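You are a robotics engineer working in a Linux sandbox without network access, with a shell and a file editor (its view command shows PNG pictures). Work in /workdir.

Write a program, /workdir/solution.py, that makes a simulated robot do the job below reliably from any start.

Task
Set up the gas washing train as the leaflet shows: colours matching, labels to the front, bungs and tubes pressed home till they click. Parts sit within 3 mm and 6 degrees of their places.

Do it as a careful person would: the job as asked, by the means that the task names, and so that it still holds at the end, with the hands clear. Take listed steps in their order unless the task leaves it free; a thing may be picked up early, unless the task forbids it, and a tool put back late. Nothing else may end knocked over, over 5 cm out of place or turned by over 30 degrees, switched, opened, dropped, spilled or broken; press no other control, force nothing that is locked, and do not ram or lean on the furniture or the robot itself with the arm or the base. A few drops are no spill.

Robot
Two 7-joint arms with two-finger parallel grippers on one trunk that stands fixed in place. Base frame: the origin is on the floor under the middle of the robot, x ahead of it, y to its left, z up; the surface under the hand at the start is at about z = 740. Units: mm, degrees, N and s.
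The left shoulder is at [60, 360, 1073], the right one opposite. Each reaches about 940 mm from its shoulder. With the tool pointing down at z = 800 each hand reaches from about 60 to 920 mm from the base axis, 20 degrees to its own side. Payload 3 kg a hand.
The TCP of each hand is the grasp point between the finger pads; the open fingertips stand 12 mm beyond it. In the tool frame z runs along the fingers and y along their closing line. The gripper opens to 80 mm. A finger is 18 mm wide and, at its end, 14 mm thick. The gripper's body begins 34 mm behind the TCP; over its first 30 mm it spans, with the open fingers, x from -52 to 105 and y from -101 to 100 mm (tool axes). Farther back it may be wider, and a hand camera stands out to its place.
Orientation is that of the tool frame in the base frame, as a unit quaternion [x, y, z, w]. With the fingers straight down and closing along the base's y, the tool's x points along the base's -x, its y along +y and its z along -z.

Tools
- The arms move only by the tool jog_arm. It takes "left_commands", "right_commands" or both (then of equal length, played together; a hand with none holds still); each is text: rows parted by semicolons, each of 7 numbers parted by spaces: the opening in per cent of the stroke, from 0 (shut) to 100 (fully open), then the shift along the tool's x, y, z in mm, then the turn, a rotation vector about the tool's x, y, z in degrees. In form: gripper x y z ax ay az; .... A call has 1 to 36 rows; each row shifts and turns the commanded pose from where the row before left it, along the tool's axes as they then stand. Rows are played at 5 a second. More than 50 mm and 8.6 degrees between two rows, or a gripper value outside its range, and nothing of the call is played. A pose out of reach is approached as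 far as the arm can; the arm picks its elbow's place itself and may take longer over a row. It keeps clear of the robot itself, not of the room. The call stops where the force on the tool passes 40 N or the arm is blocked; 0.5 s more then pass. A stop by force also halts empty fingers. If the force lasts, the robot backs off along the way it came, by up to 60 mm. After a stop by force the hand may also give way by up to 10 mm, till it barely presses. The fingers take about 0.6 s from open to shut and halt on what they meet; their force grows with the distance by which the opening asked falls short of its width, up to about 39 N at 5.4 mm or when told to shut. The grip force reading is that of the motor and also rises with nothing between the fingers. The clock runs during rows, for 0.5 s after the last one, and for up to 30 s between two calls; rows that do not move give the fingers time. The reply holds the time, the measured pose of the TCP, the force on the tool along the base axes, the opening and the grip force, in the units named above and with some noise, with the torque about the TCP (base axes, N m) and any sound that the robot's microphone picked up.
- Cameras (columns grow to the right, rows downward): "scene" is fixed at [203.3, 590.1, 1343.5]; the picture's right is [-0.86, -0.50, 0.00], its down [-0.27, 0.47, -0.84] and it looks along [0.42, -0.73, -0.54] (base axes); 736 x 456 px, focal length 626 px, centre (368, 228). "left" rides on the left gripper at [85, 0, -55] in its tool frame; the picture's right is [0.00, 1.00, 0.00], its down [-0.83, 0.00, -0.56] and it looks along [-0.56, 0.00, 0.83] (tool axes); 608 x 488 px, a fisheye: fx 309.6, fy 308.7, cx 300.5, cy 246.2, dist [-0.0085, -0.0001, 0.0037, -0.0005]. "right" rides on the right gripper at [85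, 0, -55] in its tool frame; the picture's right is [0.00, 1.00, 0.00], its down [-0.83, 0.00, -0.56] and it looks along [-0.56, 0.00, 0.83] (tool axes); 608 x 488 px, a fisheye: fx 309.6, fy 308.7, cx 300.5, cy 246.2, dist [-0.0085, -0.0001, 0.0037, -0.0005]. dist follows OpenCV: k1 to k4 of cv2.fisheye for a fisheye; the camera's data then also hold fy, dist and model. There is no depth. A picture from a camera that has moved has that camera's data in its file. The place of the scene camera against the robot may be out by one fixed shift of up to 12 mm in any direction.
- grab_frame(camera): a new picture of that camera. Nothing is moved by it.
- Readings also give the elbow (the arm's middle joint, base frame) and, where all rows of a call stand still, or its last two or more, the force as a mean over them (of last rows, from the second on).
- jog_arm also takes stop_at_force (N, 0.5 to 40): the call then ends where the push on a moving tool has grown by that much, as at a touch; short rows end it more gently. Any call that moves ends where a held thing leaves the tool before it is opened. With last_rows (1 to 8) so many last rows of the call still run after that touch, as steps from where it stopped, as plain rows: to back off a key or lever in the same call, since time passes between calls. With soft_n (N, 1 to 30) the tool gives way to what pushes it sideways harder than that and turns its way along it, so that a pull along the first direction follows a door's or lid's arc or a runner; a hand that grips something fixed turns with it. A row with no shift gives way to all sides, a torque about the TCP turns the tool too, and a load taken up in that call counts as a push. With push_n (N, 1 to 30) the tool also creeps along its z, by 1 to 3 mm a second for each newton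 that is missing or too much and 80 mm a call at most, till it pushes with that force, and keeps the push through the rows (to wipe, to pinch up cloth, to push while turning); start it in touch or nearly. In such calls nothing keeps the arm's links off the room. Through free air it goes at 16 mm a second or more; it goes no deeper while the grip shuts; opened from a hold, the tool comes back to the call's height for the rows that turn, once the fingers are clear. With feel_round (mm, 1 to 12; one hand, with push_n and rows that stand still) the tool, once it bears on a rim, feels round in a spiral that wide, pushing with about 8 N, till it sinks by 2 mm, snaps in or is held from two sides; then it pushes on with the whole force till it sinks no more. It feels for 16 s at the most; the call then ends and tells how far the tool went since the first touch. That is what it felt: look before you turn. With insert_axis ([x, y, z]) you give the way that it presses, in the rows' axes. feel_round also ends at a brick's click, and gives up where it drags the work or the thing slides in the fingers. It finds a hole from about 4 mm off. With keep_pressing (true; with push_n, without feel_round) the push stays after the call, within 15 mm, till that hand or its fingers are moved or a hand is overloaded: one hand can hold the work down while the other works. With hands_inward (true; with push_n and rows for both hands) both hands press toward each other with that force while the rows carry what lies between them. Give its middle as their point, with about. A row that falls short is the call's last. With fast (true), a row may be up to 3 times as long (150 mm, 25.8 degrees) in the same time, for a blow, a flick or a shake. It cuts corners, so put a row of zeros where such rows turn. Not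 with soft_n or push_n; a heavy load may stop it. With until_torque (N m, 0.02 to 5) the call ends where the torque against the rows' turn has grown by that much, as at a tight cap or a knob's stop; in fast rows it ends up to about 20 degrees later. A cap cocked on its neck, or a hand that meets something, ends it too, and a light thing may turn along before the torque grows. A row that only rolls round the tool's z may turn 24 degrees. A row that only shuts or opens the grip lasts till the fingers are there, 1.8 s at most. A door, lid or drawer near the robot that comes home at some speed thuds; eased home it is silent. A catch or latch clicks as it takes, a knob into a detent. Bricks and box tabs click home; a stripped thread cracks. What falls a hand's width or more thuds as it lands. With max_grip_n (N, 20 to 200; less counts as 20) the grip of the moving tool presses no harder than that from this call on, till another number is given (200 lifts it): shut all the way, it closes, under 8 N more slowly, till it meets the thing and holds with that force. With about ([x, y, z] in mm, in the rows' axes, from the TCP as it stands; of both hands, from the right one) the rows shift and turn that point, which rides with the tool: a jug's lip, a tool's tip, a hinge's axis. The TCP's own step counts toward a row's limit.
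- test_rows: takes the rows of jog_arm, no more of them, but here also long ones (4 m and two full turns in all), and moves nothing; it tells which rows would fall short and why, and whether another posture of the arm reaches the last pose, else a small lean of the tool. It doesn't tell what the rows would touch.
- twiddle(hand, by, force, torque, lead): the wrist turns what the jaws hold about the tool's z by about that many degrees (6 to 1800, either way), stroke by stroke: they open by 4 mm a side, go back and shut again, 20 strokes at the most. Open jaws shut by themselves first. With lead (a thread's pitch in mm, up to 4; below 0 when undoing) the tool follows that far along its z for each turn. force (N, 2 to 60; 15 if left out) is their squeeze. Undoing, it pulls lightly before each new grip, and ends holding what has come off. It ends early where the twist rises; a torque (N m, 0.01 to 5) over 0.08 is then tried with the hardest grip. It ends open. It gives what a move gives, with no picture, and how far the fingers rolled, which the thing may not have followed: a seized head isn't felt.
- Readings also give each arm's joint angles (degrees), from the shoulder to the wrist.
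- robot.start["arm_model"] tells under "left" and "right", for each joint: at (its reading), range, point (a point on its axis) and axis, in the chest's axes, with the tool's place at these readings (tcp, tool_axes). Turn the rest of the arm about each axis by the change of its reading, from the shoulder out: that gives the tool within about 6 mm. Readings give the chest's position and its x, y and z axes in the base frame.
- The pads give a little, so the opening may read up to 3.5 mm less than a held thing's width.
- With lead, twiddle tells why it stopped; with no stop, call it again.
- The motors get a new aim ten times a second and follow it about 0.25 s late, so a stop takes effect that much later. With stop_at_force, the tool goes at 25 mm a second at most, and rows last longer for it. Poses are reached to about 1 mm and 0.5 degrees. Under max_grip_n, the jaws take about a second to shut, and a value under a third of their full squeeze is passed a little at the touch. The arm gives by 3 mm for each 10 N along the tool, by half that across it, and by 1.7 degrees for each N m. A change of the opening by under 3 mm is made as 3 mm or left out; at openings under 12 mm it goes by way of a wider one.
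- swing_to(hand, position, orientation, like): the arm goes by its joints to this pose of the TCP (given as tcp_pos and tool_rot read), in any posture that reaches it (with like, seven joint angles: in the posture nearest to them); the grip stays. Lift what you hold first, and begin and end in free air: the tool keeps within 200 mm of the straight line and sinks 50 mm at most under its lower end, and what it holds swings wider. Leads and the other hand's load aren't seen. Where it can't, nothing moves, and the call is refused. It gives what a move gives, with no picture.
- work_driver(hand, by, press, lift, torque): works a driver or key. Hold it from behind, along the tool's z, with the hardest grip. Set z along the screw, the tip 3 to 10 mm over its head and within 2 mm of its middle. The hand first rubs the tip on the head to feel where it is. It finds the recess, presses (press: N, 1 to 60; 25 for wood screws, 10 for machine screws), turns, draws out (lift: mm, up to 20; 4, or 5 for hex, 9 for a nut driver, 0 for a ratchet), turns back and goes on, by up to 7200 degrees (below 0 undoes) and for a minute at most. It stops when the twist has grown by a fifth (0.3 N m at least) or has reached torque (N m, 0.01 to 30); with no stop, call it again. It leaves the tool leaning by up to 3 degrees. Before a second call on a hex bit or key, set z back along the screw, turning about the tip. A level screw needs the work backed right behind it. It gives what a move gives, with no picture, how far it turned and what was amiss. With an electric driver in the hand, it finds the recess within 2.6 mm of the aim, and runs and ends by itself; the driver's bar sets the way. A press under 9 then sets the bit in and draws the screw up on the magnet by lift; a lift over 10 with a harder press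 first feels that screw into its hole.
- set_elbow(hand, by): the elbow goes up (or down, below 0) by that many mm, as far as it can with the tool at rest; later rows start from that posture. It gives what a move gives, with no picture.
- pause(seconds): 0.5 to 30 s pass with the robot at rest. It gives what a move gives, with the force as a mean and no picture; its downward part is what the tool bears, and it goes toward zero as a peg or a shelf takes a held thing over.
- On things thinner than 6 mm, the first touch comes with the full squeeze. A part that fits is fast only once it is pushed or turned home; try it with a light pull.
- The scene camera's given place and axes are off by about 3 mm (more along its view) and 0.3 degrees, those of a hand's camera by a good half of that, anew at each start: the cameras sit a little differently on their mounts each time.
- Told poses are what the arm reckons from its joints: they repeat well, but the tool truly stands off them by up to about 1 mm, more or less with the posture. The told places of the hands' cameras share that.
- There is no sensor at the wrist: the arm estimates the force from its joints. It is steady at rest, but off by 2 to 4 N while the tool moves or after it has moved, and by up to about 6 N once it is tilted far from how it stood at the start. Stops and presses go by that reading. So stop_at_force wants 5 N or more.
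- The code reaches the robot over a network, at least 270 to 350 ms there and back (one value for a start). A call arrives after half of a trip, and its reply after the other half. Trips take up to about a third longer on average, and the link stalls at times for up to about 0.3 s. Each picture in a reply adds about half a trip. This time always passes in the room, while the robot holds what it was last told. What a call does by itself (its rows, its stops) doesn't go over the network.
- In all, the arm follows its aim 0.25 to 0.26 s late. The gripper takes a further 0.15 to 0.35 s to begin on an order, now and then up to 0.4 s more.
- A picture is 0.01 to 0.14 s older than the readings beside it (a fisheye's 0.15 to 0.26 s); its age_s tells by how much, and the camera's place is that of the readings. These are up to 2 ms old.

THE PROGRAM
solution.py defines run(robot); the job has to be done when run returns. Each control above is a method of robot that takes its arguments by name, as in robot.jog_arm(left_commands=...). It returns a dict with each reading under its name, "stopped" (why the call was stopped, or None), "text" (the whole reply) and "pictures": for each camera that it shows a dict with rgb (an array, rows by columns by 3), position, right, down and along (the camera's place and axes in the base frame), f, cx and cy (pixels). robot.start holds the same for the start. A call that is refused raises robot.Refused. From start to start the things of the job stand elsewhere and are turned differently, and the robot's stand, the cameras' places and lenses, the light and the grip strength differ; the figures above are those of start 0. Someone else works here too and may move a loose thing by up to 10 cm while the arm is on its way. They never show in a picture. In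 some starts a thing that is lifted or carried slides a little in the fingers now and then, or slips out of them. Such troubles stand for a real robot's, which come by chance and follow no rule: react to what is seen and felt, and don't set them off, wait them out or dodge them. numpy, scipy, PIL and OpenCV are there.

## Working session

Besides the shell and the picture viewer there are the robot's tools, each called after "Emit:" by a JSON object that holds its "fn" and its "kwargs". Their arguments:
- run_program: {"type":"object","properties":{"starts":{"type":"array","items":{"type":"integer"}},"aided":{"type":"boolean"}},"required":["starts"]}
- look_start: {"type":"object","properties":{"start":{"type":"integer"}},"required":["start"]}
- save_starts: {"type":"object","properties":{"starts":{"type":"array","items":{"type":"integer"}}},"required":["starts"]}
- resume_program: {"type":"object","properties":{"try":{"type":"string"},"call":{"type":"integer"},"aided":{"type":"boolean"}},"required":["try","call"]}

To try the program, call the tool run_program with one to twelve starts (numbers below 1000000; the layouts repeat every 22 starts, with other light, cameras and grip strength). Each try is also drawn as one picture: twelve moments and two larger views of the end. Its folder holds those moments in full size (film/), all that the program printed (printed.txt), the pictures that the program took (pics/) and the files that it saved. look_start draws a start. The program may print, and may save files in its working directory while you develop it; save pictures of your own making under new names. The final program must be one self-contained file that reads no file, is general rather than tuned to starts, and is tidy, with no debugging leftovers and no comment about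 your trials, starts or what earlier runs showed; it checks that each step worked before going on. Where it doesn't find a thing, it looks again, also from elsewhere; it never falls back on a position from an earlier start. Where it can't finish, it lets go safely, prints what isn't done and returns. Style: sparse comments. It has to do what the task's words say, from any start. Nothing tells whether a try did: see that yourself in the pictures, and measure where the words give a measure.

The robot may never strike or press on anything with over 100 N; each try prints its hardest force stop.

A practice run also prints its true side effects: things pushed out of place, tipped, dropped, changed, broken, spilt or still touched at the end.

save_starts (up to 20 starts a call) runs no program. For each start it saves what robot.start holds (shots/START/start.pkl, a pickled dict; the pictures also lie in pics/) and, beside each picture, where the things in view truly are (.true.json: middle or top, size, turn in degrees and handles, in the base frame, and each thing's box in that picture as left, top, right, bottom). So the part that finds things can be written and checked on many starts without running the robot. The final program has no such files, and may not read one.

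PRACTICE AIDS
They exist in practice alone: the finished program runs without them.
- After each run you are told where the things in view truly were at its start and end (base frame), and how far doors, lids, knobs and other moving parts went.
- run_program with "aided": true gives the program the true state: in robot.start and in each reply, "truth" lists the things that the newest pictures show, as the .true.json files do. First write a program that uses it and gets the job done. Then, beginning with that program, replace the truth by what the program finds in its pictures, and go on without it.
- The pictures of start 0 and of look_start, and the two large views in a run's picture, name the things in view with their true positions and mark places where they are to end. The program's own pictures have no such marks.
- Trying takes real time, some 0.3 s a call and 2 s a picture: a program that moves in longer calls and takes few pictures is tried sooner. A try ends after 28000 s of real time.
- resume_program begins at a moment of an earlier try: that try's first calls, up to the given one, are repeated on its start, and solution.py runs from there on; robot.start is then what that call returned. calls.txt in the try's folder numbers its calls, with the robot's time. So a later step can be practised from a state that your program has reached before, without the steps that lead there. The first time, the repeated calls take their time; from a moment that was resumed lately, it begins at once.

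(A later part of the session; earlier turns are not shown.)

```bash
cd /workdir && cat src/c_arm.py src/d_find.py
```

```text
# ---------------------------------------------------------------- arms

def tool_rotation(yaw, tilt=(0.0, 0.0, 0.0)):
    """Fingers down, turned by yaw about the vertical, then tilted by a level rotation vector."""
    return Rotation.from_rotvec(np.radians(tilt)).as_matrix() @ turn(Z, yaw) @ DOWN


def yaw_and_tilt(rotation):
    axis = np.cross(-Z, rotation[:, 2])
    tilt = unit(axis) * np.degrees(np.arctan2(np.linalg.norm(axis), -rotation[2, 2]))
    return bearing(Rotation.from_rotvec(-np.radians(tilt)).as_matrix() @ -rotation[:, 0]), tilt


def between(a, b, step, laps=0):
    """Poses from a (left out) to b, no farther apart than step, with laps extra whole turns of the wrist."""
    (yaw0, tilt0), (yaw1, tilt1) = yaw_and_tilt(a[:3, :3]), yaw_and_tilt(b[:3, :3])
    spin, shift = wrap(yaw1 - yaw0) + 360 * laps, b[:3, 3] - a[:3, 3]
    count = int(np.ceil(max(np.linalg.norm(shift) / step, (abs(spin) + np.linalg.norm(tilt1 - tilt0)) / 8.0, 1)))
    return [frame(a[:3, 3] + s * shift, tool_rotation(yaw0 + s * spin, tilt0 + s * (tilt1 - tilt0)))
            for s in np.arange(1, count + 1) / count]


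class Kinematics:
    def __init__(self, model, chest):
        self.zero = np.array(model["at"])
        self.low, self.high = np.array(model["range"]).T
        self.points = apply(chest, model["point"])
        self.axes = unit(np.array(model["axis"]) @ chest[:3, :3].T)
        self.tool = chest @ frame(model["tcp"], Rotation.from_matrix(np.array(model["tool_axes"]).T).as_matrix())
        self.shoulder = self.points[0]

    def forward(self, q):
        """Tool poses, joint points and joint axes for rows of joint angles."""
        change = np.radians(q - self.zero)
        rotation, origin = np.tile(np.eye(3), (len(q), 1, 1)), np.zeros((len(q), 3))
        points, axes = np.empty((2, len(q), 7, 3))
        for j, (point, axis) in enumerate(zip(self.points, self.axes)):
            points[:, j], axes[:, j] = origin + rotation @ point, rotation @ axis
            k, a = np.cross(np.eye(3), axis), change[:, j, None, None]
            rotation = rotation @ (np.eye(3) + np.sin(a) * k + (1 - np.cos(a)) * (k @ k))
            origin = points[:, j] - rotation @ point
        poses = np.tile(np.eye(4), (len(q), 1, 1))
        poses[:, :3, :3], poses[:, :3, 3] = rotation @ self.tool[:3, :3], origin + rotation @ self.tool[:3, 3]
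        return poses, points, axes

    def seeds(self, poses):
        wrist = poses[:, :3, 3] - 200 * poses[:, :3, 2] - self.shoulder
        q = np.tile([0.0, 25, 0, 105, 0, 50, 0], (len(poses), 1))
        q[:, 0] = np.degrees(np.arctan2(wrist[:, 1], wrist[:, 0])) * self.axes[0, 2]
        now = self.forward(q)[0]
        left = np.einsum("nji,njk->nik", now[:, :3, :3], poses[:, :3, :3])
        spin = np.degrees(np.arctan2(left[:, 1, 0] - left[:, 0, 1], left[:, 0, 0] + left[:, 1, 1]))
        middle = (self.low[6] + self.high[6]) / 2
        q[:, 6] = middle + wrap(spin * np.sign(self.axes[6] @ self.tool[:3, 2]) - middle)
        return q

    def solve(self, poses, q=None, rounds=22):
        """Joint angles with the elbow up for each pose, and how awkward they are (inf: out of reach)."""
        poses = np.asarray(poses)
        q = self.seeds(poses) if q is None else np.array(q, float)
        low, high = self.low + 5, self.high - 5
        low[3] = 30
        for k in range(rounds + 1):
            now, points, axes = self.forward(q)
            spin = Rotation.from_matrix(poses[:, :3, :3] @ now[:, :3, :3].transpose(0, 2, 1)).as_rotvec()
            error = np.hstack([(poses[:, :3, 3] - now[:, :3, 3]) / 300, spin])
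            if k == rounds:
                break
            jac = np.concatenate([np.cross(axes, now[:, None, :3, 3] - points) / 300, axes], 2).transpose(0, 2, 1)
            wish = np.zeros_like(q)
            wish[:, 2] = -0.3 * np.radians(q[:, 2]) * (k < rounds - 4)
            need = error - np.einsum("nij,nj->ni", jac, wish)
            gram = jac @ jac.transpose(0, 2, 1) + 1e-3 * np.eye(6)
            move = wish + np.einsum("nij,ni->nj", jac, np.linalg.solve(gram, need[..., None])[..., 0])
            move /= np.maximum(np.abs(move).max(1, keepdims=True) / 0.35, 1)
            q = np.clip(q + np.degrees(move), low, high)
        margin = np.minimum(q - low, high - q)
        cost = (ramp(margin, np.array([15, 15, 15, 22, 15, 25, 12]), 0) ** 2).sum(1) + (q[:, 4] / 90) ** 2
        return q, np.where(np.linalg.norm(error, axis=1) < 0.004, cost, np.inf)

    def follows(self, q, path):
        """Whether the arm can go along the path from these joint angles."""
        q = np.array([q], float)
        for pose in path[1::2] + path[-1:]:
            q, cost = self.solve([pose], q, 7)
        return bool(np.isfinite(cost[0]))


class Arm:
    def __init__(self, robot, name, readings):
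        self.robot, self.name, self.readings = robot, name, readings
        self.side = 1 if name == "left" else -1
        start = robot.start
        self.kinematics = Kinematics(start["arm_model"][name],
                                     frame(start["chest position"], np.array(start["chest axes"]).T))
        self.aim = self.pose
        self.opening = 80.0 if self.width > 78 else self.width
        self.told_mount = inverse(self.pose) @ told_pose(start["pictures"][name])
        self.mount, self.balance = MOUNT, np.ones(3)
        self.heard = ""

    @property
    def pose(self):
        rotation = Rotation.from_quat(self.readings[self.name + "_tool_rot"]).as_matrix()
        return frame(self.readings[self.name + "_tcp_pos"], rotation)

    @property
    def width(self):
        return self.readings[self.name + "_width"]

    @property
    def joints(self):
        return np.array(self.readings[self.name + "_joint angles"])

    @property
    def force(self):
        return np.array(self.readings[self.name + "_contact_force"])

    def note(self, reply):
        self.readings.update(reply)
        self.heard += " " + str(reply.get("heard") or "")
        return reply.get("stopped")

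    def play(self, path, **options):
        """Moves through the poses, one a row. Returns why the move was stopped, or None."""
        for first in range(0, len(path), 36):
            rows, poses = [], [self.aim] + path[first:first + 36]
            for a, b in zip(poses, poses[1:]):
                step = inverse(a) @ b
                values = [self.opening / 0.8, *step[:3, 3], *rotvec(step[:3, :3])]
                rows.append(" ".join(f"{v:.3f}" for v in values))
            stopped = self.note(self.robot.jog_arm(**{self.name + "_commands": ";".join(rows)}, **options))
            self.track(poses, stopped or "push_n" in options)
            if stopped:
                return stopped
        return None

    def track(self, poses, cut_short):
        """Keeps the estimate of the commanded pose, from which the next rows start, in step with the arm."""
        now, aim = self.pose, poses[-1]
        distance, angle = gap(now, aim)
        if cut_short or distance > 3 or angle > 1.5:
            nearest = min(poses, key=lambda pose: sum(gap(pose, now)))
            self.aim = frame(now[:3, 3], (nearest if gap(nearest, now)[1] < 1 else now)[:3, :3])
        elif gap(poses[0], aim)[0] > 1:
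            error = inverse(aim) @ now
            self.aim = nudged(aim, np.r_[0.4 * error[:3, 3], 0.15 * rotvec(error[:3, :3])])
        else:
            self.aim = aim

    def move(self, pose, step=35.0, **options):
        return self.play(between(self.aim, pose, step), **options)

    def rest(self, rows=3, **options):
        return self.play([self.aim] * rows, **options)

    def grip(self, opening, **options):
        was_holding = self.opening == 0
        self.opening = float(np.clip(opening, 0, 80))
        self.rest(3, **options)
        if was_holding and gap(self.aim, self.pose)[0] > 1:
            self.aim = frame(self.pose[:3, 3], self.aim[:3, :3])

    def picture(self):
        return self.robot.grab_frame(camera=self.name)["pictures"][self.name]

    def view(self, picture=None):
        picture = picture or self.picture()
        pose = told_pose(picture) @ inverse(self.told_mount) @ self.mount
        return View(picture, pose, self.width, self.balance, self.name)


# ---------------------------------------------------------------- finding things

def mosaic(views, name, points):
    """A channel at points of the room, as a mean over the views in which near ones count most."""
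    total, weight = 0.0, 0.0
    for view in views:
        value, seen = view.warp(name, points)
        share = seen * (300 / np.maximum(np.linalg.norm(points - view.eye, axis=-1), 200)) ** 3
        total, weight = total + share * value, weight + share
    return (total / (weight + 0.03)).astype(np.float32)


def match(image, grid, pattern, size, yaws=(0.0,), count=1, apart=30.0):
    """The best places (score, x, y, yaw) for a pattern, which gives masks of what is on and off it."""
    step = grid[1, 0, 0] - grid[0, 0, 0]
    span = step * np.arange(-int(size / step), int(size / step) + 1)
    best, best_yaw = np.full(image.shape, -9.0), np.zeros(image.shape)
    for yaw in yaws:
        on, off = pattern(floor_grid(span, span, 0) @ turn(Z, yaw))
        score = cv2.filter2D(image, -1, (on / on.sum() - off / off.sum()).astype(np.float32))
        best_yaw[score > best] = yaw
        best = np.maximum(best, score)
    peaks = []
    for _ in range(count):
        at = np.unravel_index(best.argmax(), best.shape)
        peaks.append((best[at], grid[at][0], grid[at][1], best_yaw[at]))
        best[np.linalg.norm(grid - grid[at], axis=-1) < apart] = -9
    return peaks


def patch(half_x, half_y, corner=0.0, band=10.0):
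    def pattern(points):
        distance = plate(points, half_x, half_y, corner)
        return distance < 0, (distance > 1) & (distance < band)
    return pattern


def nearest_views(views, point, count):
    """The views that show a point from nearest."""
    showing = [v for v in views if v.shows(v.project([point]))[0]]
    return sorted(showing, key=lambda v: np.linalg.norm(v.eye - point))[:count]


def fit_level(views, outlines, pose, spread=(10, 10, 5), reaches=(8, 4, 2)):
    """Fits outlines(pose, view) by shifting the pose level and turning it about the vertical."""
    def moved(x):
        return frame(pose[:3, 3] + (x[0], x[1], 0), turn(Z, x[2]) @ pose[:3, :3])

    x, share = fit_outline(views, lambda x, view: outlines(moved(x), view), np.zeros(3), np.array(spread), reaches)
    return moved(x), share


def rectangle(centre, half_x, half_y, sign, counts):
    corners = np.asarray(centre) + np.array([(1, -1, 0), (1, 1, 0), (-1, 1, 0), (-1, -1, 0)]) * (half_x, half_y, 0)
    return np.concatenate([segment(corners[k], corners[(k + 1) % 4], sign * out, counts[k % 2])
                           for k, out in enumerate((X, Y, -X, -Y))], 1)


def tray_outlines(pose, view):
    pockets = np.concatenate([rectangle((x, 0, 23), 25.75, 25.75, 1, (7, 7)) for x in (-90, 0, 90)], 1)
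    return [("light", 0.02, placed(pockets, pose))]


def rack_outlines(pose, view):
    return [("warmth", 0.03, placed(rectangle((0, 0, 86), 168, 12, -1, (4, 30)), pose))]


class Bench:
    """What stays put: tray, rack, leaflet, side wall and whatever else stands about."""

    def __init__(self, views):
        self.grid = grid = floor_grid(np.arange(300, 1130, 3.0), np.arange(-720, 720, 3.0), TABLE)
        self.covered = covered = self.hidden(views, grid)
        wood = covered * ramp(mosaic(views, "wood", grid), 0.2, 0.6)
        across = np.arange(-130, -50, 1.5)

        def best(image, pattern, size, outlines=None):
            score, x, y, yaw = match(image, grid, pattern, size, across)[0]
            pose = upright(x, y, TABLE, yaw)
            if outlines:
                pose, _ = fit_level(nearest_views(views, pose[:3, 3], 5), outlines, pose, (3, 3, 2), (4, 2))
            self.sureness = min(self.sureness, score)
            return pose

        def easel(points):
            on, off = patch(210, 96, band=15)(points)
            return on & (points[..., 1] < -30), off & (points[..., 1] < -30)

        self.sureness = 1.0
        self.tray = best(wood, patch(152, 40), 175, tray_outlines)
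        self.rack = best(wood * ~self.under(self.tray, 154, 41), patch(170, 30), 190, rack_outlines)
        covered[self.under(self.tray, 162, 50) | self.under(self.rack, 180, 40)] = 0
        self.leaflet = best(covered, easel, 255)
        covered[self.under(self.leaflet, 222, 200)] *= grid[self.under(self.leaflet, 222, 200)][:, 0] < self.leaflet[0, 3] - 150
        self.wall = grid[0, np.argmax(covered[35:165].mean(0) < 0.5), 1]
        covered[grid[..., 1] < self.wall + 15] = 0
        self.clutter = []

    @staticmethod
    def hidden(views, points, grounds=("bench",)):
        """1 where no view looks past a point at one of these grounds."""
        seen = [np.prod(view.warp(ground, points), 0) for view in views for ground in grounds]
        return 1 - np.max(seen, 0).astype(np.float32)

    def under(self, pose, half_x, half_y):
        return plate(apply(inverse(pose), self.grid), half_x, half_y) < 0

    def note_clutter(self, views, parts):
        """Takes what covers the bench and is no part of the job for an obstacle, as high as it may be."""
        covered = self.covered > 0.5
        for part in parts:
            if part.pose is not None:
                covered &= ~self.under(upright(*part.pose[:3, 3], 0), 36, 36)
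        covered &= (self.grid[..., 0] > 380) & (self.grid[..., 0] < 1000) & (self.grid[..., 1] < 560)
        labels, count = ndimage.label(ndimage.binary_opening(ndimage.binary_closing(covered), np.ones((4, 4))))
        for k in range(1, count + 1):
            cells = self.grid[labels == k]
            heights = np.arange(30, 160, 10.0)
            filled = (self.hidden(views, cells + heights[:, None, None] * Z, ("bench", "wood")) > 0.5).sum(1)
            top = heights[np.argmax(np.r_[filled[:-1] < 0.02 * len(cells) + 10, True])]
            (x, y), (length, width), yaw = cv2.minAreaRect(cells[:, :2].astype(np.float32))
            self.clutter.append(solid((x, y, TABLE), (length / 2 + 3, width / 2 + 3, top), 0, turn(Z, yaw)))

    def solids(self):
        tray = [solid((0, 0, 11.5), (135, 40, 11.5)), solid((0, 0, 4), (153, 40, 4))]
        rack = [solid((0, 0, 2.5), (171, 31, 2.5)), solid((0, 0, 75), (169, 12, 11)),
                solid((-164, 0, 40), (5, 12, 40)), solid((164, 0, 40), (5, 12, 40))]
        leaflet = [solid(apply(frame((0, -100, 0), turn(X, -30)), (0, 40, 155)), (211, 40, 155), 0, turn(X, -30))]
        groups = ((self.tray, tray), (self.rack, rack), (self.leaflet, leaflet),
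                  (np.eye(4), [solid((600, self.wall - 200, 1000), (900, 200, 900))] + self.clutter))
        return [(pose @ own, half, corner) for pose, shapes in groups for own, half, corner in shapes]
```

```bash
cd /workdir && cat src/e_parts.py
```

```text
# ---------------------------------------------------------------- parts

def search_grid(near, step, z):
    if near is None:
        return floor_grid(np.arange(330, 1000, step), np.arange(-520, 480, step), z)
    span = np.arange(-140, 140, step)
    return floor_grid(near[0] + span, near[1] + span, z)


def pointing(axis):
    """A rotation whose z is the axis and whose y is level."""
    side = unit(np.cross(Z, axis) + 1e-6 * Y)
    return np.array([np.cross(side, axis), side, axis]).T


def hold(point, yaw, pitch=0.0, roll=0.0):
    """A tool pose from above, leaning by pitch about its closing line and by roll across it."""
    return frame(point, tool_rotation(yaw) @ turn(X, roll) @ turn(Y, pitch))


class Part:
    """A part's shape, how to find it and how to hold it. Its z points up when it is in place."""
    rods, round = (), False

    def __init__(self, name, colour, place):
        self.name, self.colour, self.place = name, colour, place
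        self.pose, self.done = None, False

    def solids_at(self, pose):
        return [(pose @ own, half, corner) for own, half, corner in self.solids]

    def outlines(self, pose, view):
        eye = apply(inverse(pose), view.eye)
        lines = [rod_outline(np.array(a, float), np.array(b, float), radius, radius, eye) for a, b, radius in self.rods]
        return [(self.colour + " tint", 0.015, placed(np.concatenate(lines, 1), pose))]

    def fit(self, views, pose):
        return fit_level(views, self.outlines, pose)

    def find(self, views, bench, near=None):
        """The part's pose, or None if the views don't show it."""
        guess = self.guess(views, bench, near)
        if guess is None:
            return None
        pose, share = self.fit(nearest_views(views, guess[:3, 3], 4), guess)
        return pose if share > 0.3 else guess


class Bottle(Part):
    """Origin under its foot; the label faces -y."""
    solids = [solid((0, 0, 30), (25, 25, 30), 6), solid((0, 0, 63), (25, 25, 5), 25), solid((0, 0, 74), (22, 22, 10), 22)]
    width, entry, eye_point = 50.0, 17.0, (0, 0, 70)

    def grasps(self):
        for yaw, pitch in itertools.product((90, 180, 270, 0), (0, -15, 15, -30, 30, -45, 45)):
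            back = -np.clip(pitch / 3.5, -9, 9) * tool_rotation(yaw)[:, 0]
            yield hold(back + 57 * Z, yaw, pitch), self.width, abs(pitch) / 15 + (yaw != 90)

    def guess(self, views, bench, near):
        def ring(points):
            r = np.linalg.norm(points, axis=-1)
            return np.abs(r - 19) < 2.2, (r < 12) | (np.abs(r - 25.5) < 2.5)

        grid = search_grid(near, 2.0, TABLE + 81)
        rims = [(x, y) for score, x, y, _ in match(mosaic(views, "dark", grid), grid, ring, 30, count=4, apart=45)
                if score > 0.27]
        if not rims:
            return None
        yaws = np.arange(0, 360, 4.0)
        labels = np.array([[self.label_scores(views, rim, yaws, colour) for rim in rims] for colour in COLOURS])
        colours, chosen = linear_sum_assignment(labels.max(2), maximize=True)
        for colour, k in zip(colours, chosen):
            if COLOURS[colour] == self.colour:
                return upright(*rims[k], TABLE, yaws[labels[colour, k].argmax()])
        return None

    @staticmethod
    def label_scores(views, rim, yaws, colour):
        """How well a label of this colour shows on the bottle, for each way it may be turned."""
        spots = [(x, -25.2, z) for x in (-12, -4, 4, 12, -21, 21) for z in (33, 43, 53)]
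        points = np.array([apply(upright(*rim, TABLE, yaw), spots) for yaw in yaws])
        normals, middle = np.array([heading(yaw - 90) for yaw in yaws]), np.array([*rim, TABLE + 43])
        total, weight = np.zeros((2, len(yaws)))
        for view in nearest_views(views, middle, 8):
            value, seen = view.warp(colour, points)
            facing = normals @ unit(view.eye - middle)
            share = seen.mean(1) * np.maximum(facing - 0.1, -0.15 * facing)
            total += share * (value[:, :12].mean(1) - 0.7 * value[:, 12:].mean(1))
            weight += share
        return total / (weight + 0.1)

    def outlines(self, pose, view):
        label = placed(rectangle((0, 0, 0), 16, 14, -1, (9, 10)), pose @ frame((0, -25.2, 43), turn(X, 90)))
        facing = -unit(view.eye - apply(pose, (0, -25, 43))) @ pose[:3, 1]
        return [("light", 0.03, placed(circle((0, 0, 80.3), 21.4, 1, 30), pose)),
                (self.colour + "ness", 0.015 if facing > 0.15 else np.inf, label)]

    def fit(self, views, pose):
        return fit_level(views, self.outlines, pose, (10, 10, 10), (6, 3, 2))


class Bung(Part):
    """Origin in the middle of its top; the off-centre hole lies along x."""
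    solids = [solid((0, 0, -13), (19.6, 19.6, 13), 19.6)]
    width, entry, eye_point = 39.0, 12.0, (0, 0, 0)

    def grasps(self):
        for yaw, pitch in itertools.product(range(0, 360, 15), (0, -15, 15, -30, 30)):
            yield hold((2 + abs(pitch) / 10) * Z, yaw, pitch), self.width, abs(pitch) / 8 + abs(wrap(yaw - 90)) / 150

    def guess(self, views, bench, near):
        grid = search_grid(near, 3.0, TABLE + 26)
        score, x, y, _ = match(mosaic(views, self.colour, grid), grid, patch(19, 19, 19, 12), 33)[0]
        return upright(x, y, TABLE + 26, 0) if score > 0.35 else None

    def outlines(self, pose, view, holes=(0, 11)):
        lines = [circle((0, 0, 0), 19.6, -1, 32)] + [circle((x, 0, 0), 3.1, 1, 10) for x in holes]
        return [(self.colour + "ness", 0.05, placed(np.concatenate(lines, 1), pose))]

    def fit(self, views, pose):
        pose, _ = fit_level(views, lambda p, view: self.outlines(p, view, ()), pose, reaches=(10, 5))
        yaws = np.arange(0, 360, 3.0)
        spots = np.array([11 * heading(a) for a in yaws])[:, None] + circle((0, 0, 0), 2, 1, 6)[0]
        strength = mosaic(views, self.colour + "ness", apply(pose, spots)).mean(1)
        return fit_level(views, self.outlines, pose @ upright(0, 0, 0, yaws[strength.argmin()]), reaches=(3, 2))


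class Link(Part):
    """Origin in the middle of its sleeve; the long leg hangs at +x."""
    rods = (((-24, 0, 0), (24, 0, 0), 5.9), ((39.5, 0, -30), (39.5, 0, -24), 5), ((-39.5, 0, -30), (-39.5, 0, -24), 5))
    solids = [solid((0, 0, 0), (6, 6, 42.5), 6, turn(Y, 90)), solid((39.5, 0, -54), (4, 4, 54), 4),
              solid((-39.5, 0, -30), (4, 4, 30), 4)]
    width, entry, eye_point = 12.0, 78.0, (0, 0, -10)

    def grasps(self):
        for yaw, pitch, roll in itertools.product((180, 0), (0, -15, 15, -30, 30), (0, -15, 15, -30, 30, -45, 45)):
            pose = hold((0, 0, 0), yaw, pitch, roll)
            yield shifted(pose, -2 * pose[:3, 2]), self.width, abs(pitch) / 12 + abs(roll) / 12 + 0.7 * (yaw == 0)

    def guess(self, views, bench, near):
        grid = search_grid(near, 2.0, TABLE + 116)
        score, x, y, yaw = match(mosaic(views, self.colour, grid), grid, patch(24, 6), 38, np.arange(-130, -50, 4.0))[0]
        self.dbg = score
        return upright(x, y, TABLE + 116, yaw) if score > 0.3 else None


class DryingTube(Part):
    """Origin under its collar."""
    rods, round = (((0, 0, 0), (0, 0, 6), 5.2),), True
    solids = [solid((0, 0, 4.5), (4, 4, 34.5), 4), solid((0, 0, 56.5), (9, 9, 17.5), 9)]
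    width, entry, eye_point = 17.5, 30.0, (0, 0, 30)

    def grasps(self):
        for yaw, pitch in itertools.product(range(0, 360, 30), (0, -15, 15, -30, 30, -45, 45)):
            yield hold(59 * Z, yaw, pitch), self.width, abs(pitch) / 15

    def guess(self, views, bench, near):
        feet = apply(bench.rack, np.arange(-160, 160, 1.0)[:, None] * X + 86 * Z)

        def around(name, height, radius):
            return mosaic(views, name, feet[:, None] + circle((0, 0, height), radius, 1, 8)[0]).mean(1)

        score = (around("white", 5, 3.5) - around("white", 0, 10)) * around("white", 72, 4)
        self.dbg = score.max()
        return frame(feet[score.argmax()], bench.rack[:3, :3]) if score.max() > 0.1 else None

    def fit(self, views, pose):
        return fit_level(views, self.outlines, pose, (10, 10, 0.01), (5, 3, 2))


class Funnel(Part):
    """Origin under its collar; the bulb lies along z."""
    rods, round = (((0, 0, 0), (0, 0, 6), 5.2),), True
    solids = [solid((0, 0, -16), (3, 3, 62), 3), solid((0, 0, 3), (5.2, 5.2, 3), 5.2),
              solid((0, 0, 50), (10, 10, 4), 10), solid((0, 0, 65), (15.5, 15.5, 12), 15.5)]
    width, entry, eye_point = 6.0, 78.0, (0, 0, 0)

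    def grasps(self):
        for height, roll, pitch, flip, depth in itertools.product(
                (20, 30), range(-45, 46, 15), (-25, -12, 0, 12), (1, -1), (3, 6)):
            rotation = turn(Z, roll) @ turn(Y, pitch) @ np.array([flip * Z, -flip * Y, X]).T
            yield (frame(height * Z - depth * rotation[:, 2], rotation), self.width,
                   abs(roll) / 20 + (flip < 0) + depth / 6 + (pitch + 25) / 40)

    def guess(self, views, bench, near):
        spots = []
        for z in TABLE + np.arange(9, 36, 8.0):
            grid = search_grid(near, 2.5, z)
            peaks = match(mosaic(views, "red", grid), grid, patch(5, 5, 5, 9), 15, count=5)
            spots += [(score, x, y, z) for score, x, y, _ in peaks if score > 0.1]
        collars = []
        for _, *spot in sorted(spots, reverse=True):
            if len(collars) < 4 and all(np.linalg.norm(spot - c) > 25 for c in collars):
                collars.append(np.array(spot))
        score, pose = max((self.along_stem(nearest_views(views, c, 6), c) for c in collars),
                          key=lambda found: found[0], default=(0, None))
        self.dbg = score
        return pose if score > 0.22 else None

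    @staticmethod
    def along_stem(views, collar):
        """Looks for the pale stem through a red spot and for the bulb at its end. Returns a score and the pose."""
        span = np.arange(-7, 7.1, 1.0)
        cloud = collar + np.stack(np.meshgrid(span, span, span), -1).reshape(-1, 3)
        redness = mosaic(views, "red", cloud)
        collar = np.average(cloud, 0, np.maximum(redness - 0.7 * redness.max(), 0) + 1e-9)
        axes = np.array([np.cos(p) * heading(a) + np.sin(p) * Z
                         for a in np.arange(0, 360, 2.0) for p in np.radians(np.arange(-19, 24, 3.0))])
        sides = unit(np.cross(Z, axes))

        def glint(along, across):
            return mosaic(views, "glint", collar + np.asarray(along)[:, None, None] * axes + across * sides).mean(0)

        stem, bulb = np.r_[np.arange(-78, -8, 6.0), np.arange(9, 42, 6.0)], np.arange(52, 72, 6.0)
        score = glint(stem, 0) - (glint(stem, -8) + glint(stem, 8)) / 2
        score += sum(glint(bulb, k) - glint(-bulb, k) for k in (-11, -7, 7, 11)) / 8
        sunk = TABLE - collar[2] + np.maximum(15.5 - 62 * axes[:, 2], 3 + 81 * axes[:, 2])
        score -= 0.04 * np.maximum(sunk - 2, 0)
        best = score.argmax()
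        return score[best] * redness.max(), frame(collar - 3 * axes[best], pointing(axes[best]))

    def outlines(self, pose, view):
        eye = apply(inverse(pose), view.eye)
        stem = [rod_outline(a * Z, b * Z, 2.3, 2.3, eye, n)[:, :2 * n] for a, b, n in ((-84, 2, 14), (6, 46, 6))]
        return super().outlines(pose, view) + [("pallor", 0.006, placed(np.concatenate(stem, 1), pose))]

    def fit(self, views, pose):
        x, share = fit_outline(views, lambda x, view: self.outlines(nudged(pose, np.r_[x, 0]), view),
                               np.zeros(5), np.array([2, 3, 3, 2, 1]), (5, 3, 2))
        pose = nudged(pose, np.r_[x, 0])
        return frame(pose[:3, 3], pointing(pose[:3, 2])), share


def parts_list():
    """The parts in the leaflet's order, each with its place in the tray's frame."""
    pockets = dict(zip(COLOURS, (-90, 0, 90)))
    return ([Bottle(c + " bottle", c, frame((x, 0, 6))) for c, x in pockets.items()]
            + [Bung(c + " bung", c, frame((x, 0, 104))) for c, x in pockets.items()]
            + [Link(c + " link tube", c, frame((pockets[c] - 39.5, 0, 134))) for c in ("blue", "yellow")]
            + [Funnel("thistle funnel", "red", frame((-90, 0, 104))),
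               DryingTube("drying tube", "white", frame((101, 0, 104)))])
```

```bash
cd /workdir && cat src/f_plan.py src/g_job.py dev/hook.py dev/e7.py dev/sv.py dev/t12.py build
```

```text
# ---------------------------------------------------------------- planning

BACK_OFF, HOVER = 25.0, 50.0


def cloud(xs, ys, zs, margin):
    """Points of the hand, each with the room that it wants round it."""
    return np.array([(*point, margin) for point in itertools.product(xs, ys, zs)], float)


def hand_points(opening):
    """The hand in its tool frame, as groups of points; the first two groups are the fingers."""
    fingers = [np.vstack([cloud((-9, -3, 3, 9), opening / 2 + np.array(ys), (z,), 1.5)
                          for z, ys in ((12, (2, 8, 14)), (6, (0, 14)), (0, (0, 14)), (-6, (0, 15)), (-13, (8, 19)),
                                        (-20, (12, 24)), (-27, (12, 27)), (-33, (6, 27)))]) * (1, side, 1, 1)
               for side in (1, -1)]
    body = [np.vstack([cloud((-24, -12, 0, 12, 24), ys, (-34,), 6), cloud((-31, 31), ys, (-45, -62, -82, -105), 6)])
            for ys in np.linspace(-96, 96, 18).reshape(3, 6)]
    ends = [cloud((-22, -8, 8, 22), (y,), (-37, -50, -70, -90, -105), 6) for y in (-101, 101)]
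    camera = [cloud((74, 85, 97, 108), (-13, 0, 13), (-48, -66, -84), 6), cloud((45, 60), (-8, 8), (-75, -95), 6),
              cloud((-52, -42), (-16, 0, 16), (-44, -62, -80), 6)]
    wrist = [np.array([(*(48 * heading(a) - z * Z), 10) for a in range(0, 360, 30) for z in (120, 150, 185, 220)]),
             cloud((-30, 0, 30), (70, 90), (-112, -150), 8)]
    return fingers + body + ends + camera + wrist


def part_points(part, pose):
    groups = []
    for frame_, half, corner in part.solids_at(pose):
        rim = [(0, 0, 0)] if half[0] < 10 else [np.clip(40 * heading(a), -half, half) if corner < half[0]
                                                else half[0] * heading(a) for a in range(0, 360, 45)]
        points = [np.add(p, z * Z) for p in rim for z in np.linspace(-half[2], half[2], 2 + int(half[2] / 5))]
        groups.append(np.c_[apply(frame_, points), np.full(len(points), 1.5 + half[0] * (half[0] < 10))])
    return groups


def clearance(solids, poses, groups, most=30.0):
    """For each tool pose, how much room the points have to spare from the solids and the bench."""
    poses = np.asarray(poses)
    spare = np.full(len(poses), most)
    for group in groups:
        points = group[:, :3] @ poses[:, :3, :3].transpose(0, 2, 1) + poses[:, None, :3, 3]
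        spare = np.minimum(spare, (points[..., 2] - TABLE - group[:, 3]).min(1))
        middles = points.mean(1)
        radius = np.linalg.norm(points[0] - middles[0], axis=1).max() + group[0, 3]
        for shape in solids:
            near = np.flatnonzero((distance(shape, middles) - radius < spare) & (spare > -8))
            if len(near):
                spare[near] = np.minimum(spare[near], (distance(shape, points[near]) - group[:, 3]).min(1))
    return spare


def raised(poses, height):
    poses = np.array(poses)
    poses[..., 2, 3] += height
    return poses


def backed(poses, length=BACK_OFF):
    return np.asarray(poses) @ frame((0, 0, -length))


def above(poses):
    """Where the open hand waits before it takes hold, and where it goes after letting go."""
    return raised(backed(poses), HOVER)


class Planner:
    def __init__(self, arms, bench, parts):
        self.arms, self.bench, self.parts = arms, bench, parts
        self.fixed = bench.solids()

    def solids(self, arm, *without):
        """All that the arm has to keep clear of."""
        shapes = list(self.fixed)
        for part in self.parts:
            if part.pose is not None and part not in without:
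                shapes += part.solids_at(part.pose)
        for other in self.arms:
            if other is not arm:
                shapes.append(solid(other.pose[:3, 3] + 200 * Z, (110, 110, 215)))
        return shapes

    def arm_cost(self, arm, poses, solids):
        """How awkward the poses are for the arm; inf where it can't reach them or its links would hit something."""
        if not len(poses):
            return np.zeros(0)
        q, cost = arm.kinematics.solve(poses)
        joints = arm.kinematics.forward(q)[1]
        links = np.stack([joints[:, 3], (joints[:, 3] + joints[:, 4]) / 2, joints[:, 4]], 1)
        spare = np.min([distance(shape, links).min(1) for shape in solids] + [links[..., 2].min(1) - TABLE], 0)
        return np.where(spare > 70, cost + 2 * ramp(spare, 130, 70), np.inf)

    def station_cost(self, arm, part, part_poses, grasps, widths, slack, lift):
        """The cost of taking or leaving the part at these poses with these grasps; inf where it can't be done."""
        solids, tools = self.solids(arm, part), part_poses @ grasps
        spare = np.full(len(tools), -1.0)
        for width in set(widths):
            rows, hand = np.flatnonzero(widths == width), hand_points(width + slack)
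            spare[rows] = 30
            for poses in (tools, backed(tools, BACK_OFF / 2), backed(tools), raised(backed(tools), HOVER / 2),
                          above(tools), raised(tools, lift / 3), raised(tools, lift * 2 / 3), raised(tools, lift)):
                rows = rows[spare[rows] > 0]
                if len(rows):
                    spare[rows] = np.minimum(spare[rows], clearance(solids, poses[rows], hand))
        cost = np.where(spare > 0, 4 * ramp(spare, 10, 0) ** 2, np.inf)
        for poses, weight in ((tools, 2.0), (above(tools), 0.5), (raised(tools, lift), 0.5)):
            rows = np.flatnonzero(np.isfinite(cost))
            cost[rows] += weight * self.arm_cost(arm, poses[rows], solids)
        return cost

    def options(self, part, start, goals, drop=0.0):
        """Ways to move the part from start to one of the goals, best first: (cost, arm, grasp, width, slack, goal)."""
        grasps, widths, costs = (np.array(column) for column in zip(*part.grasps()))
        fits = clearance(part.solids_at(raised(np.eye(4), 2000)), raised(grasps, 2000), hand_points(0)[2:]) > -3
        grasps, widths, costs = grasps[fits], widths[fits], costs[fits]
        found = []
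        for arm in self.arms:
            taking = {slack: self.station_cost(arm, part, start, grasps, widths, slack, part.entry + 15)
                      for slack in (16, 8)}
            slacks = np.where(taking[16] <= taking[8] + 1, 16, 8)
            taking = costs + np.minimum(taking[16], taking[8] + 1)
            rows = np.argsort(taking)[:min(np.isfinite(taking).sum(), 60)]
            if not len(rows):
                continue
            k, g = (a.ravel() for a in np.meshgrid(rows, np.arange(len(goals))))
            total = taking[k] + self.station_cost(arm, part, raised(goals, drop)[g], grasps[k], widths[k], 8, part.entry + 15)
            found += [(total[n], arm, grasps[k[n]], widths[k[n]], slacks[k[n]], goals[g[n]])
                      for n in np.flatnonzero(np.isfinite(total))]
        return sorted(found, key=lambda option: option[0])

    def route(self, arm, target, groups, *without):
        """A clear path that the arm can follow to the target, as low as may be; None if there is none."""
        solids, start = self.solids(arm, *without), arm.aim
        wanted = min(12, clearance(solids, [start, target], groups).min() - 1)
        inland = frame((min(start[0, 3], target[0, 3], 640), (start[1, 3] + target[1, 3]) / 2, 0))
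        for extra, detour in sorted(itertools.product((0, 20, 45, 75, 110, 150), (0, 1)), key=lambda c: c[0] + 70 * c[1]):
            top = max(start[2, 3], target[2, 3]) + extra
            first, last = raised(start, top - start[2, 3]), raised(target, top - target[2, 3])
            ends = (first, last) if not detour else [frame(inland[:3, 3] + top * Z, p[:3, :3]) for p in (first, last)]
            for laps in (0, -1, 1):
                legs = [(start, first, 0), (first, ends[0], 0), (*ends, laps), (ends[1], last, 0), (last, target, 0)]
                legs = [leg for leg in legs if leg[2] or sum(gap(*leg[:2])) > 0.01]
                path = [pose for a, b, n in legs for pose in between(a, b, 30, n)]
                fine = [pose for a, b, n in legs for pose in between(a, b, 12, n)]
                if not path or (clearance(solids, fine, groups).min() >= wanted and arm.kinematics.follows(arm.joints, path)):
                    return path
        return None


# ---------------------------------------------------------------- the job

SURVEY = ((480, 330, 0), (480, 90, 0), (660, 70, 0), (660, 330, 0), (790, 290, -80), (780, 110, -130), (600, 330, -125))


class Trouble(Exception):
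    pass


class Job:
    def __init__(self, robot):
        readings = dict(robot.start)
        self.arms = [Arm(robot, name, readings) for name in HANDS]
        self.parts = parts_list()
        self.bench = self.planner = None

    @staticmethod
    def parked(arm):
        return frame((370, arm.side * 340, 1050), tool_rotation(0))

    def survey(self):
        """Takes pictures of the whole bench from high above it with both hands."""
        views = []
        for arm in self.arms:
            pictures = []
            for x, y, yaw in SURVEY:
                arm.move(frame((x, arm.side * y, 990), tool_rotation(arm.side * yaw)), 45)
                pictures.append(arm.picture())
            arm.move(frame((500, arm.side * 330, 1030), tool_rotation(0)), 45)
            arm.move(self.parked(arm), 45)
            if self.bench is None:
                arm.mount, arm.balance = calibrate_mount(pictures[:3], arm.width), white_balance(pictures[:2])
            views += [arm.view(picture) for picture in pictures]
        return views

    def begin(self):
        for arm in self.arms:
            arm.opening = 80.0
            arm.move(self.parked(arm), 45)
        views = self.survey()
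        self.bench = Bench(views)
        for part in self.parts:
            part.pose = part.find(views, self.bench)
        self.bench.note_clutter(views, self.parts)
        self.planner = Planner(self.arms, self.bench, self.parts)

    def travel(self, arm, target, groups=None, *without):
        path = self.planner.route(arm, target, groups or hand_points(arm.width), *without)
        if path is None:
            raise Trouble("no clear way")
        if arm.play(path) or gap(arm.pose, target)[0] > 5:
            raise Trouble("stopped on the way")


import pickle, json
class Proxy:
    def __init__(s, robot):
        s.r=robot; s.start=robot.start; s.n=0; s.truth={}; s.log=open('log.txt','w'); s.rec=[]
        for t in s.start.get('truth',[]): s.truth[t['name']]=t
    def __getattr__(s,name):
        f=getattr(s.r,name)
        def g(**k):
            r=f(**k); s.n+=1
            s.fresh=[t['name'] for t in r.get('truth',[])]
            for t in r.get('truth',[]): s.truth[t['name']]=t
            h='left' if 'left_commands' in k or k.get('hand')=='left' else 'right'
            if name=='grab_frame': s.log.write(f"{s.n} pic {k['camera']}\n")
            else:
                o={a:b for a,b in k.items() if not a.endswith('commands')}
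                s.log.write(f"{s.n} t{r.get('clock')} {name} {h} {o} p{r.get(h+'_tcp_pos')} w{r.get(h+'_width')} F{r.get(h+'_contact_force')} el{r.get(h+'_elbow')} q{[round(x) for x in r.get(h+'_joint angles',[])]} {r.get('stopped') or ''} {r.get('heard') or ''}\n")
            s.log.flush()
            s.rec.append({a:({c:{x:y for x,y in p.items() if x!='rgb'} for c,p in b.items()} if a=='pictures' else b) for a,b in r.items()})
            return r
        return g
    def say(s,*a):
        s.log.write('# '+' '.join(str(np.round(x,1).tolist()) if isinstance(x,(np.ndarray,float)) else str(x) for x in a)+'\n'); s.log.flush()
    def tr(s,n):
        t=s.truth.get(n); return f"{n}{'' if n in s.fresh else '(old)'} {t['centre']} yaw{t['yaw']} tilt{t['tilt']}" if t else None
    def close(s):
        st={a:b for a,b in s.start.items()}
        pickle.dump((st,s.rec),open('rec.pkl','wb'))
def run(robot):
    R=Proxy(robot); job=Job(R); job.begin(); f=job.parts[8]; P=job.planner
    arm=job.arms[1]; N='thistle funnel'
    def look():
        vs=[]
        for dy in (-40,40):
            job.travel(arm,frame(f.pose[:3,3]+(35,dy,110),tool_rotation(0))); vs.append(arm.view())
        p=f.find(vs,job.bench,f.pose[:3,3])
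        if p is not None: f.pose=p
        R.say('seen',f.pose[:3,3],bearing(f.pose[:,2]),lean(f.pose),R.tr(N))
    try:
        arm.grip(0); job.travel(arm,frame((480,-330,765),tool_rotation(0)))
        arm.move(frame((480,-330,745),tool_rotation(0)),1,stop_at_force=6); arm.rest(3); R.say('touch',arm.pose[:3,3],arm.force)
        arm.move(frame((480,-330,850),tool_rotation(0)))
        for sk,d,h in ((0,4,62),(50,4,62),(65,4,62),(90,13,62),(90,15,62)):
            arm.grip(52); look()
            best=None
            for s,flip in itertools.product((1,-1),(1,-1)):
                Rr=turn(X,s*sk)@np.array([flip*Z,-flip*Y,X]).T
                g=f.pose@frame(h*Z,Rr); g=frame(g[:3,3]+d*Z,tool_rotation(yaw_and_tilt(g[:3,:3])[0]))
                c=P.arm_cost(arm,np.array([g]),P.solids(arm,f))[0]-clearance(P.solids(arm,f),[g],hand_points(52)[2:])[0]/10
                if best is None or c<best[0]: best=c,g
            g=best[1]
            job.travel(arm,raised(g,60),None,f); arm.move(g,5,stop_at_force=8); arm.picture(); R.say('skew',sk,'at',arm.pose[:3,3],R.tr(N))
            arm.grip(0); arm.rest(3); arm.picture(); R.say('closed',arm.width,arm.force,R.tr(N))
            arm.move(raised(arm.aim,25),8); arm.rest(5); arm.picture(); R.say('lifted',arm.width,R.tr(N))
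            arm.move(raised(arm.aim,-25),5,stop_at_force=8); arm.grip(52); arm.picture(); R.say('down',R.tr(N))
            arm.move(raised(arm.aim,70))
        look()
    finally: R.close()
import pickle, glob, sys, json
sys.path.insert(0,'/workdir'); sys.path.insert(0,'/workdir/dev')
import numpy as np, cv2
from mont import mont
def survey(layout):
    f=glob.glob(f'/workdir/runs/01[01]_start{22+layout}/survey.pkl')[0]
    return pickle.load(open(f,'rb'))
import os
def src(*names):
    import glob
    g={}
    for f in sorted(glob.glob('/workdir/src/*.py')):
        exec(compile(open(f).read(),f,'exec'),g)
    return g
G=src(); globals().update({k:v for k,v in G.items() if not k.startswith('__')})
def views(layout):
    st,out,truth=survey(layout)
    for f in glob.glob(f'/workdir/shots/{layout}/pics/*.true.json'):
        for t in json.load(open(f))['things']: truth.setdefault(t['name'],t)
    res=[]
    for h in HANDS:
        pics=[o for o in out if o[0]==h]
        cf=f'/workdir/dev/cache/m{layout}{h}.npy'
        if not os.path.exists(cf): np.save(cf,calibrate_mount([o[1] for o in pics[:3]],pics[0][3]))
        m=np.load(cf)
        p0=frame(st[h+'_tcp_pos'],Rotation.from_quat(st[h+'_tool_rot']).as_matrix())
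        tm=inverse(p0)@told_pose(st['pictures'][h])
        bal=white_balance([o[1] for o in pics[:2]])
        res+=[View(o[1],told_pose(o[1])@inverse(tm)@m,o[3],bal,h) for o in pics]
    return res,truth
def bgr(rgb,gain=1.3): return np.clip(rgb[:,:,::-1]*gain,0,255).astype(np.uint8).copy()
def draw(v,lines,centre=None,half=70,k=4,gain=1.3):
    pts=np.concatenate([l[2][0] for l in lines]); px=v.project(pts)
    c=(px.min(0)+px.max(0))/2 if centre is None else centre
    M=np.array([[k,0,half*k-k*c[0]],[0,k,half*k-k*c[1]]],float)
    im=cv2.warpAffine(bgr(v.rgb,gain),M,(2*half*k,2*half*k),flags=cv2.INTER_CUBIC)
    for p in px: cv2.circle(im,tuple(((p-c+half)*k*16).astype(int)),20,(255,0,255),-1,cv2.LINE_AA,4)
    return im
import sys,time,pickle; sys.path.insert(0,'dev')
from sv import *
class FakeArm:
    def __init__(s,st,name):
        s.name=name; s.side=1 if name=='left' else -1
        s.kinematics=Kinematics(st['arm_model'][name],frame(st['chest position'],np.array(st['chest axes']).T))
        s.pose=s.aim=frame((370,s.side*340,1050),tool_rotation(0))
def world(l):
    st=pickle.load(open(f'shots/{l}/start.pkl','rb'))
    d,poses=pickle.load(open(f'dev/cache/w{l}.pkl','rb')); b=Bench.__new__(Bench); b.__dict__=d
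    parts=parts_list()
    for p,q in zip(parts,poses): p.pose=q
    arms=[FakeArm(st,h) for h in HANDS]
    return Planner(arms,b,parts)
def desc(T):
    y,t=yaw_and_tilt(T[:3,:3]); return f'{y:.0f}/{np.linalg.norm(t):.0f}'
if __name__=='__main__':
  for l in map(int,sys.argv[1:]):
    P=world(l); line=f'{l:2d}'; t0=time.time()
    for p in P.parts:
        goal=P.bench.tray@p.place
        goals=np.array([goal@upright(0,0,0,a) for a in (range(0,360,15) if p.round else (0,))])
        o=P.options(p,p.pose,goals,20 if isinstance(p,Funnel) else 0)
        if o:
            c,arm,g,w,sl,G=o[0]; line+=f' {arm.name[0]}{c:.1f}'+(f'[{desc(p.pose@g)}>{desc(G@g)}]' if c>4 else '')
        else: line+=f' **{p.name}**'
        p.pose=goal
    print(line,f't{time.time()-t0:.0f}',flush=True)
#!/bin/bash
cd /workdir
cat src/*.py > solution.py
for f in "$@"; do cat $f >> solution.py; done
python3 -m py_compile solution.py && wc -l solution.py
```

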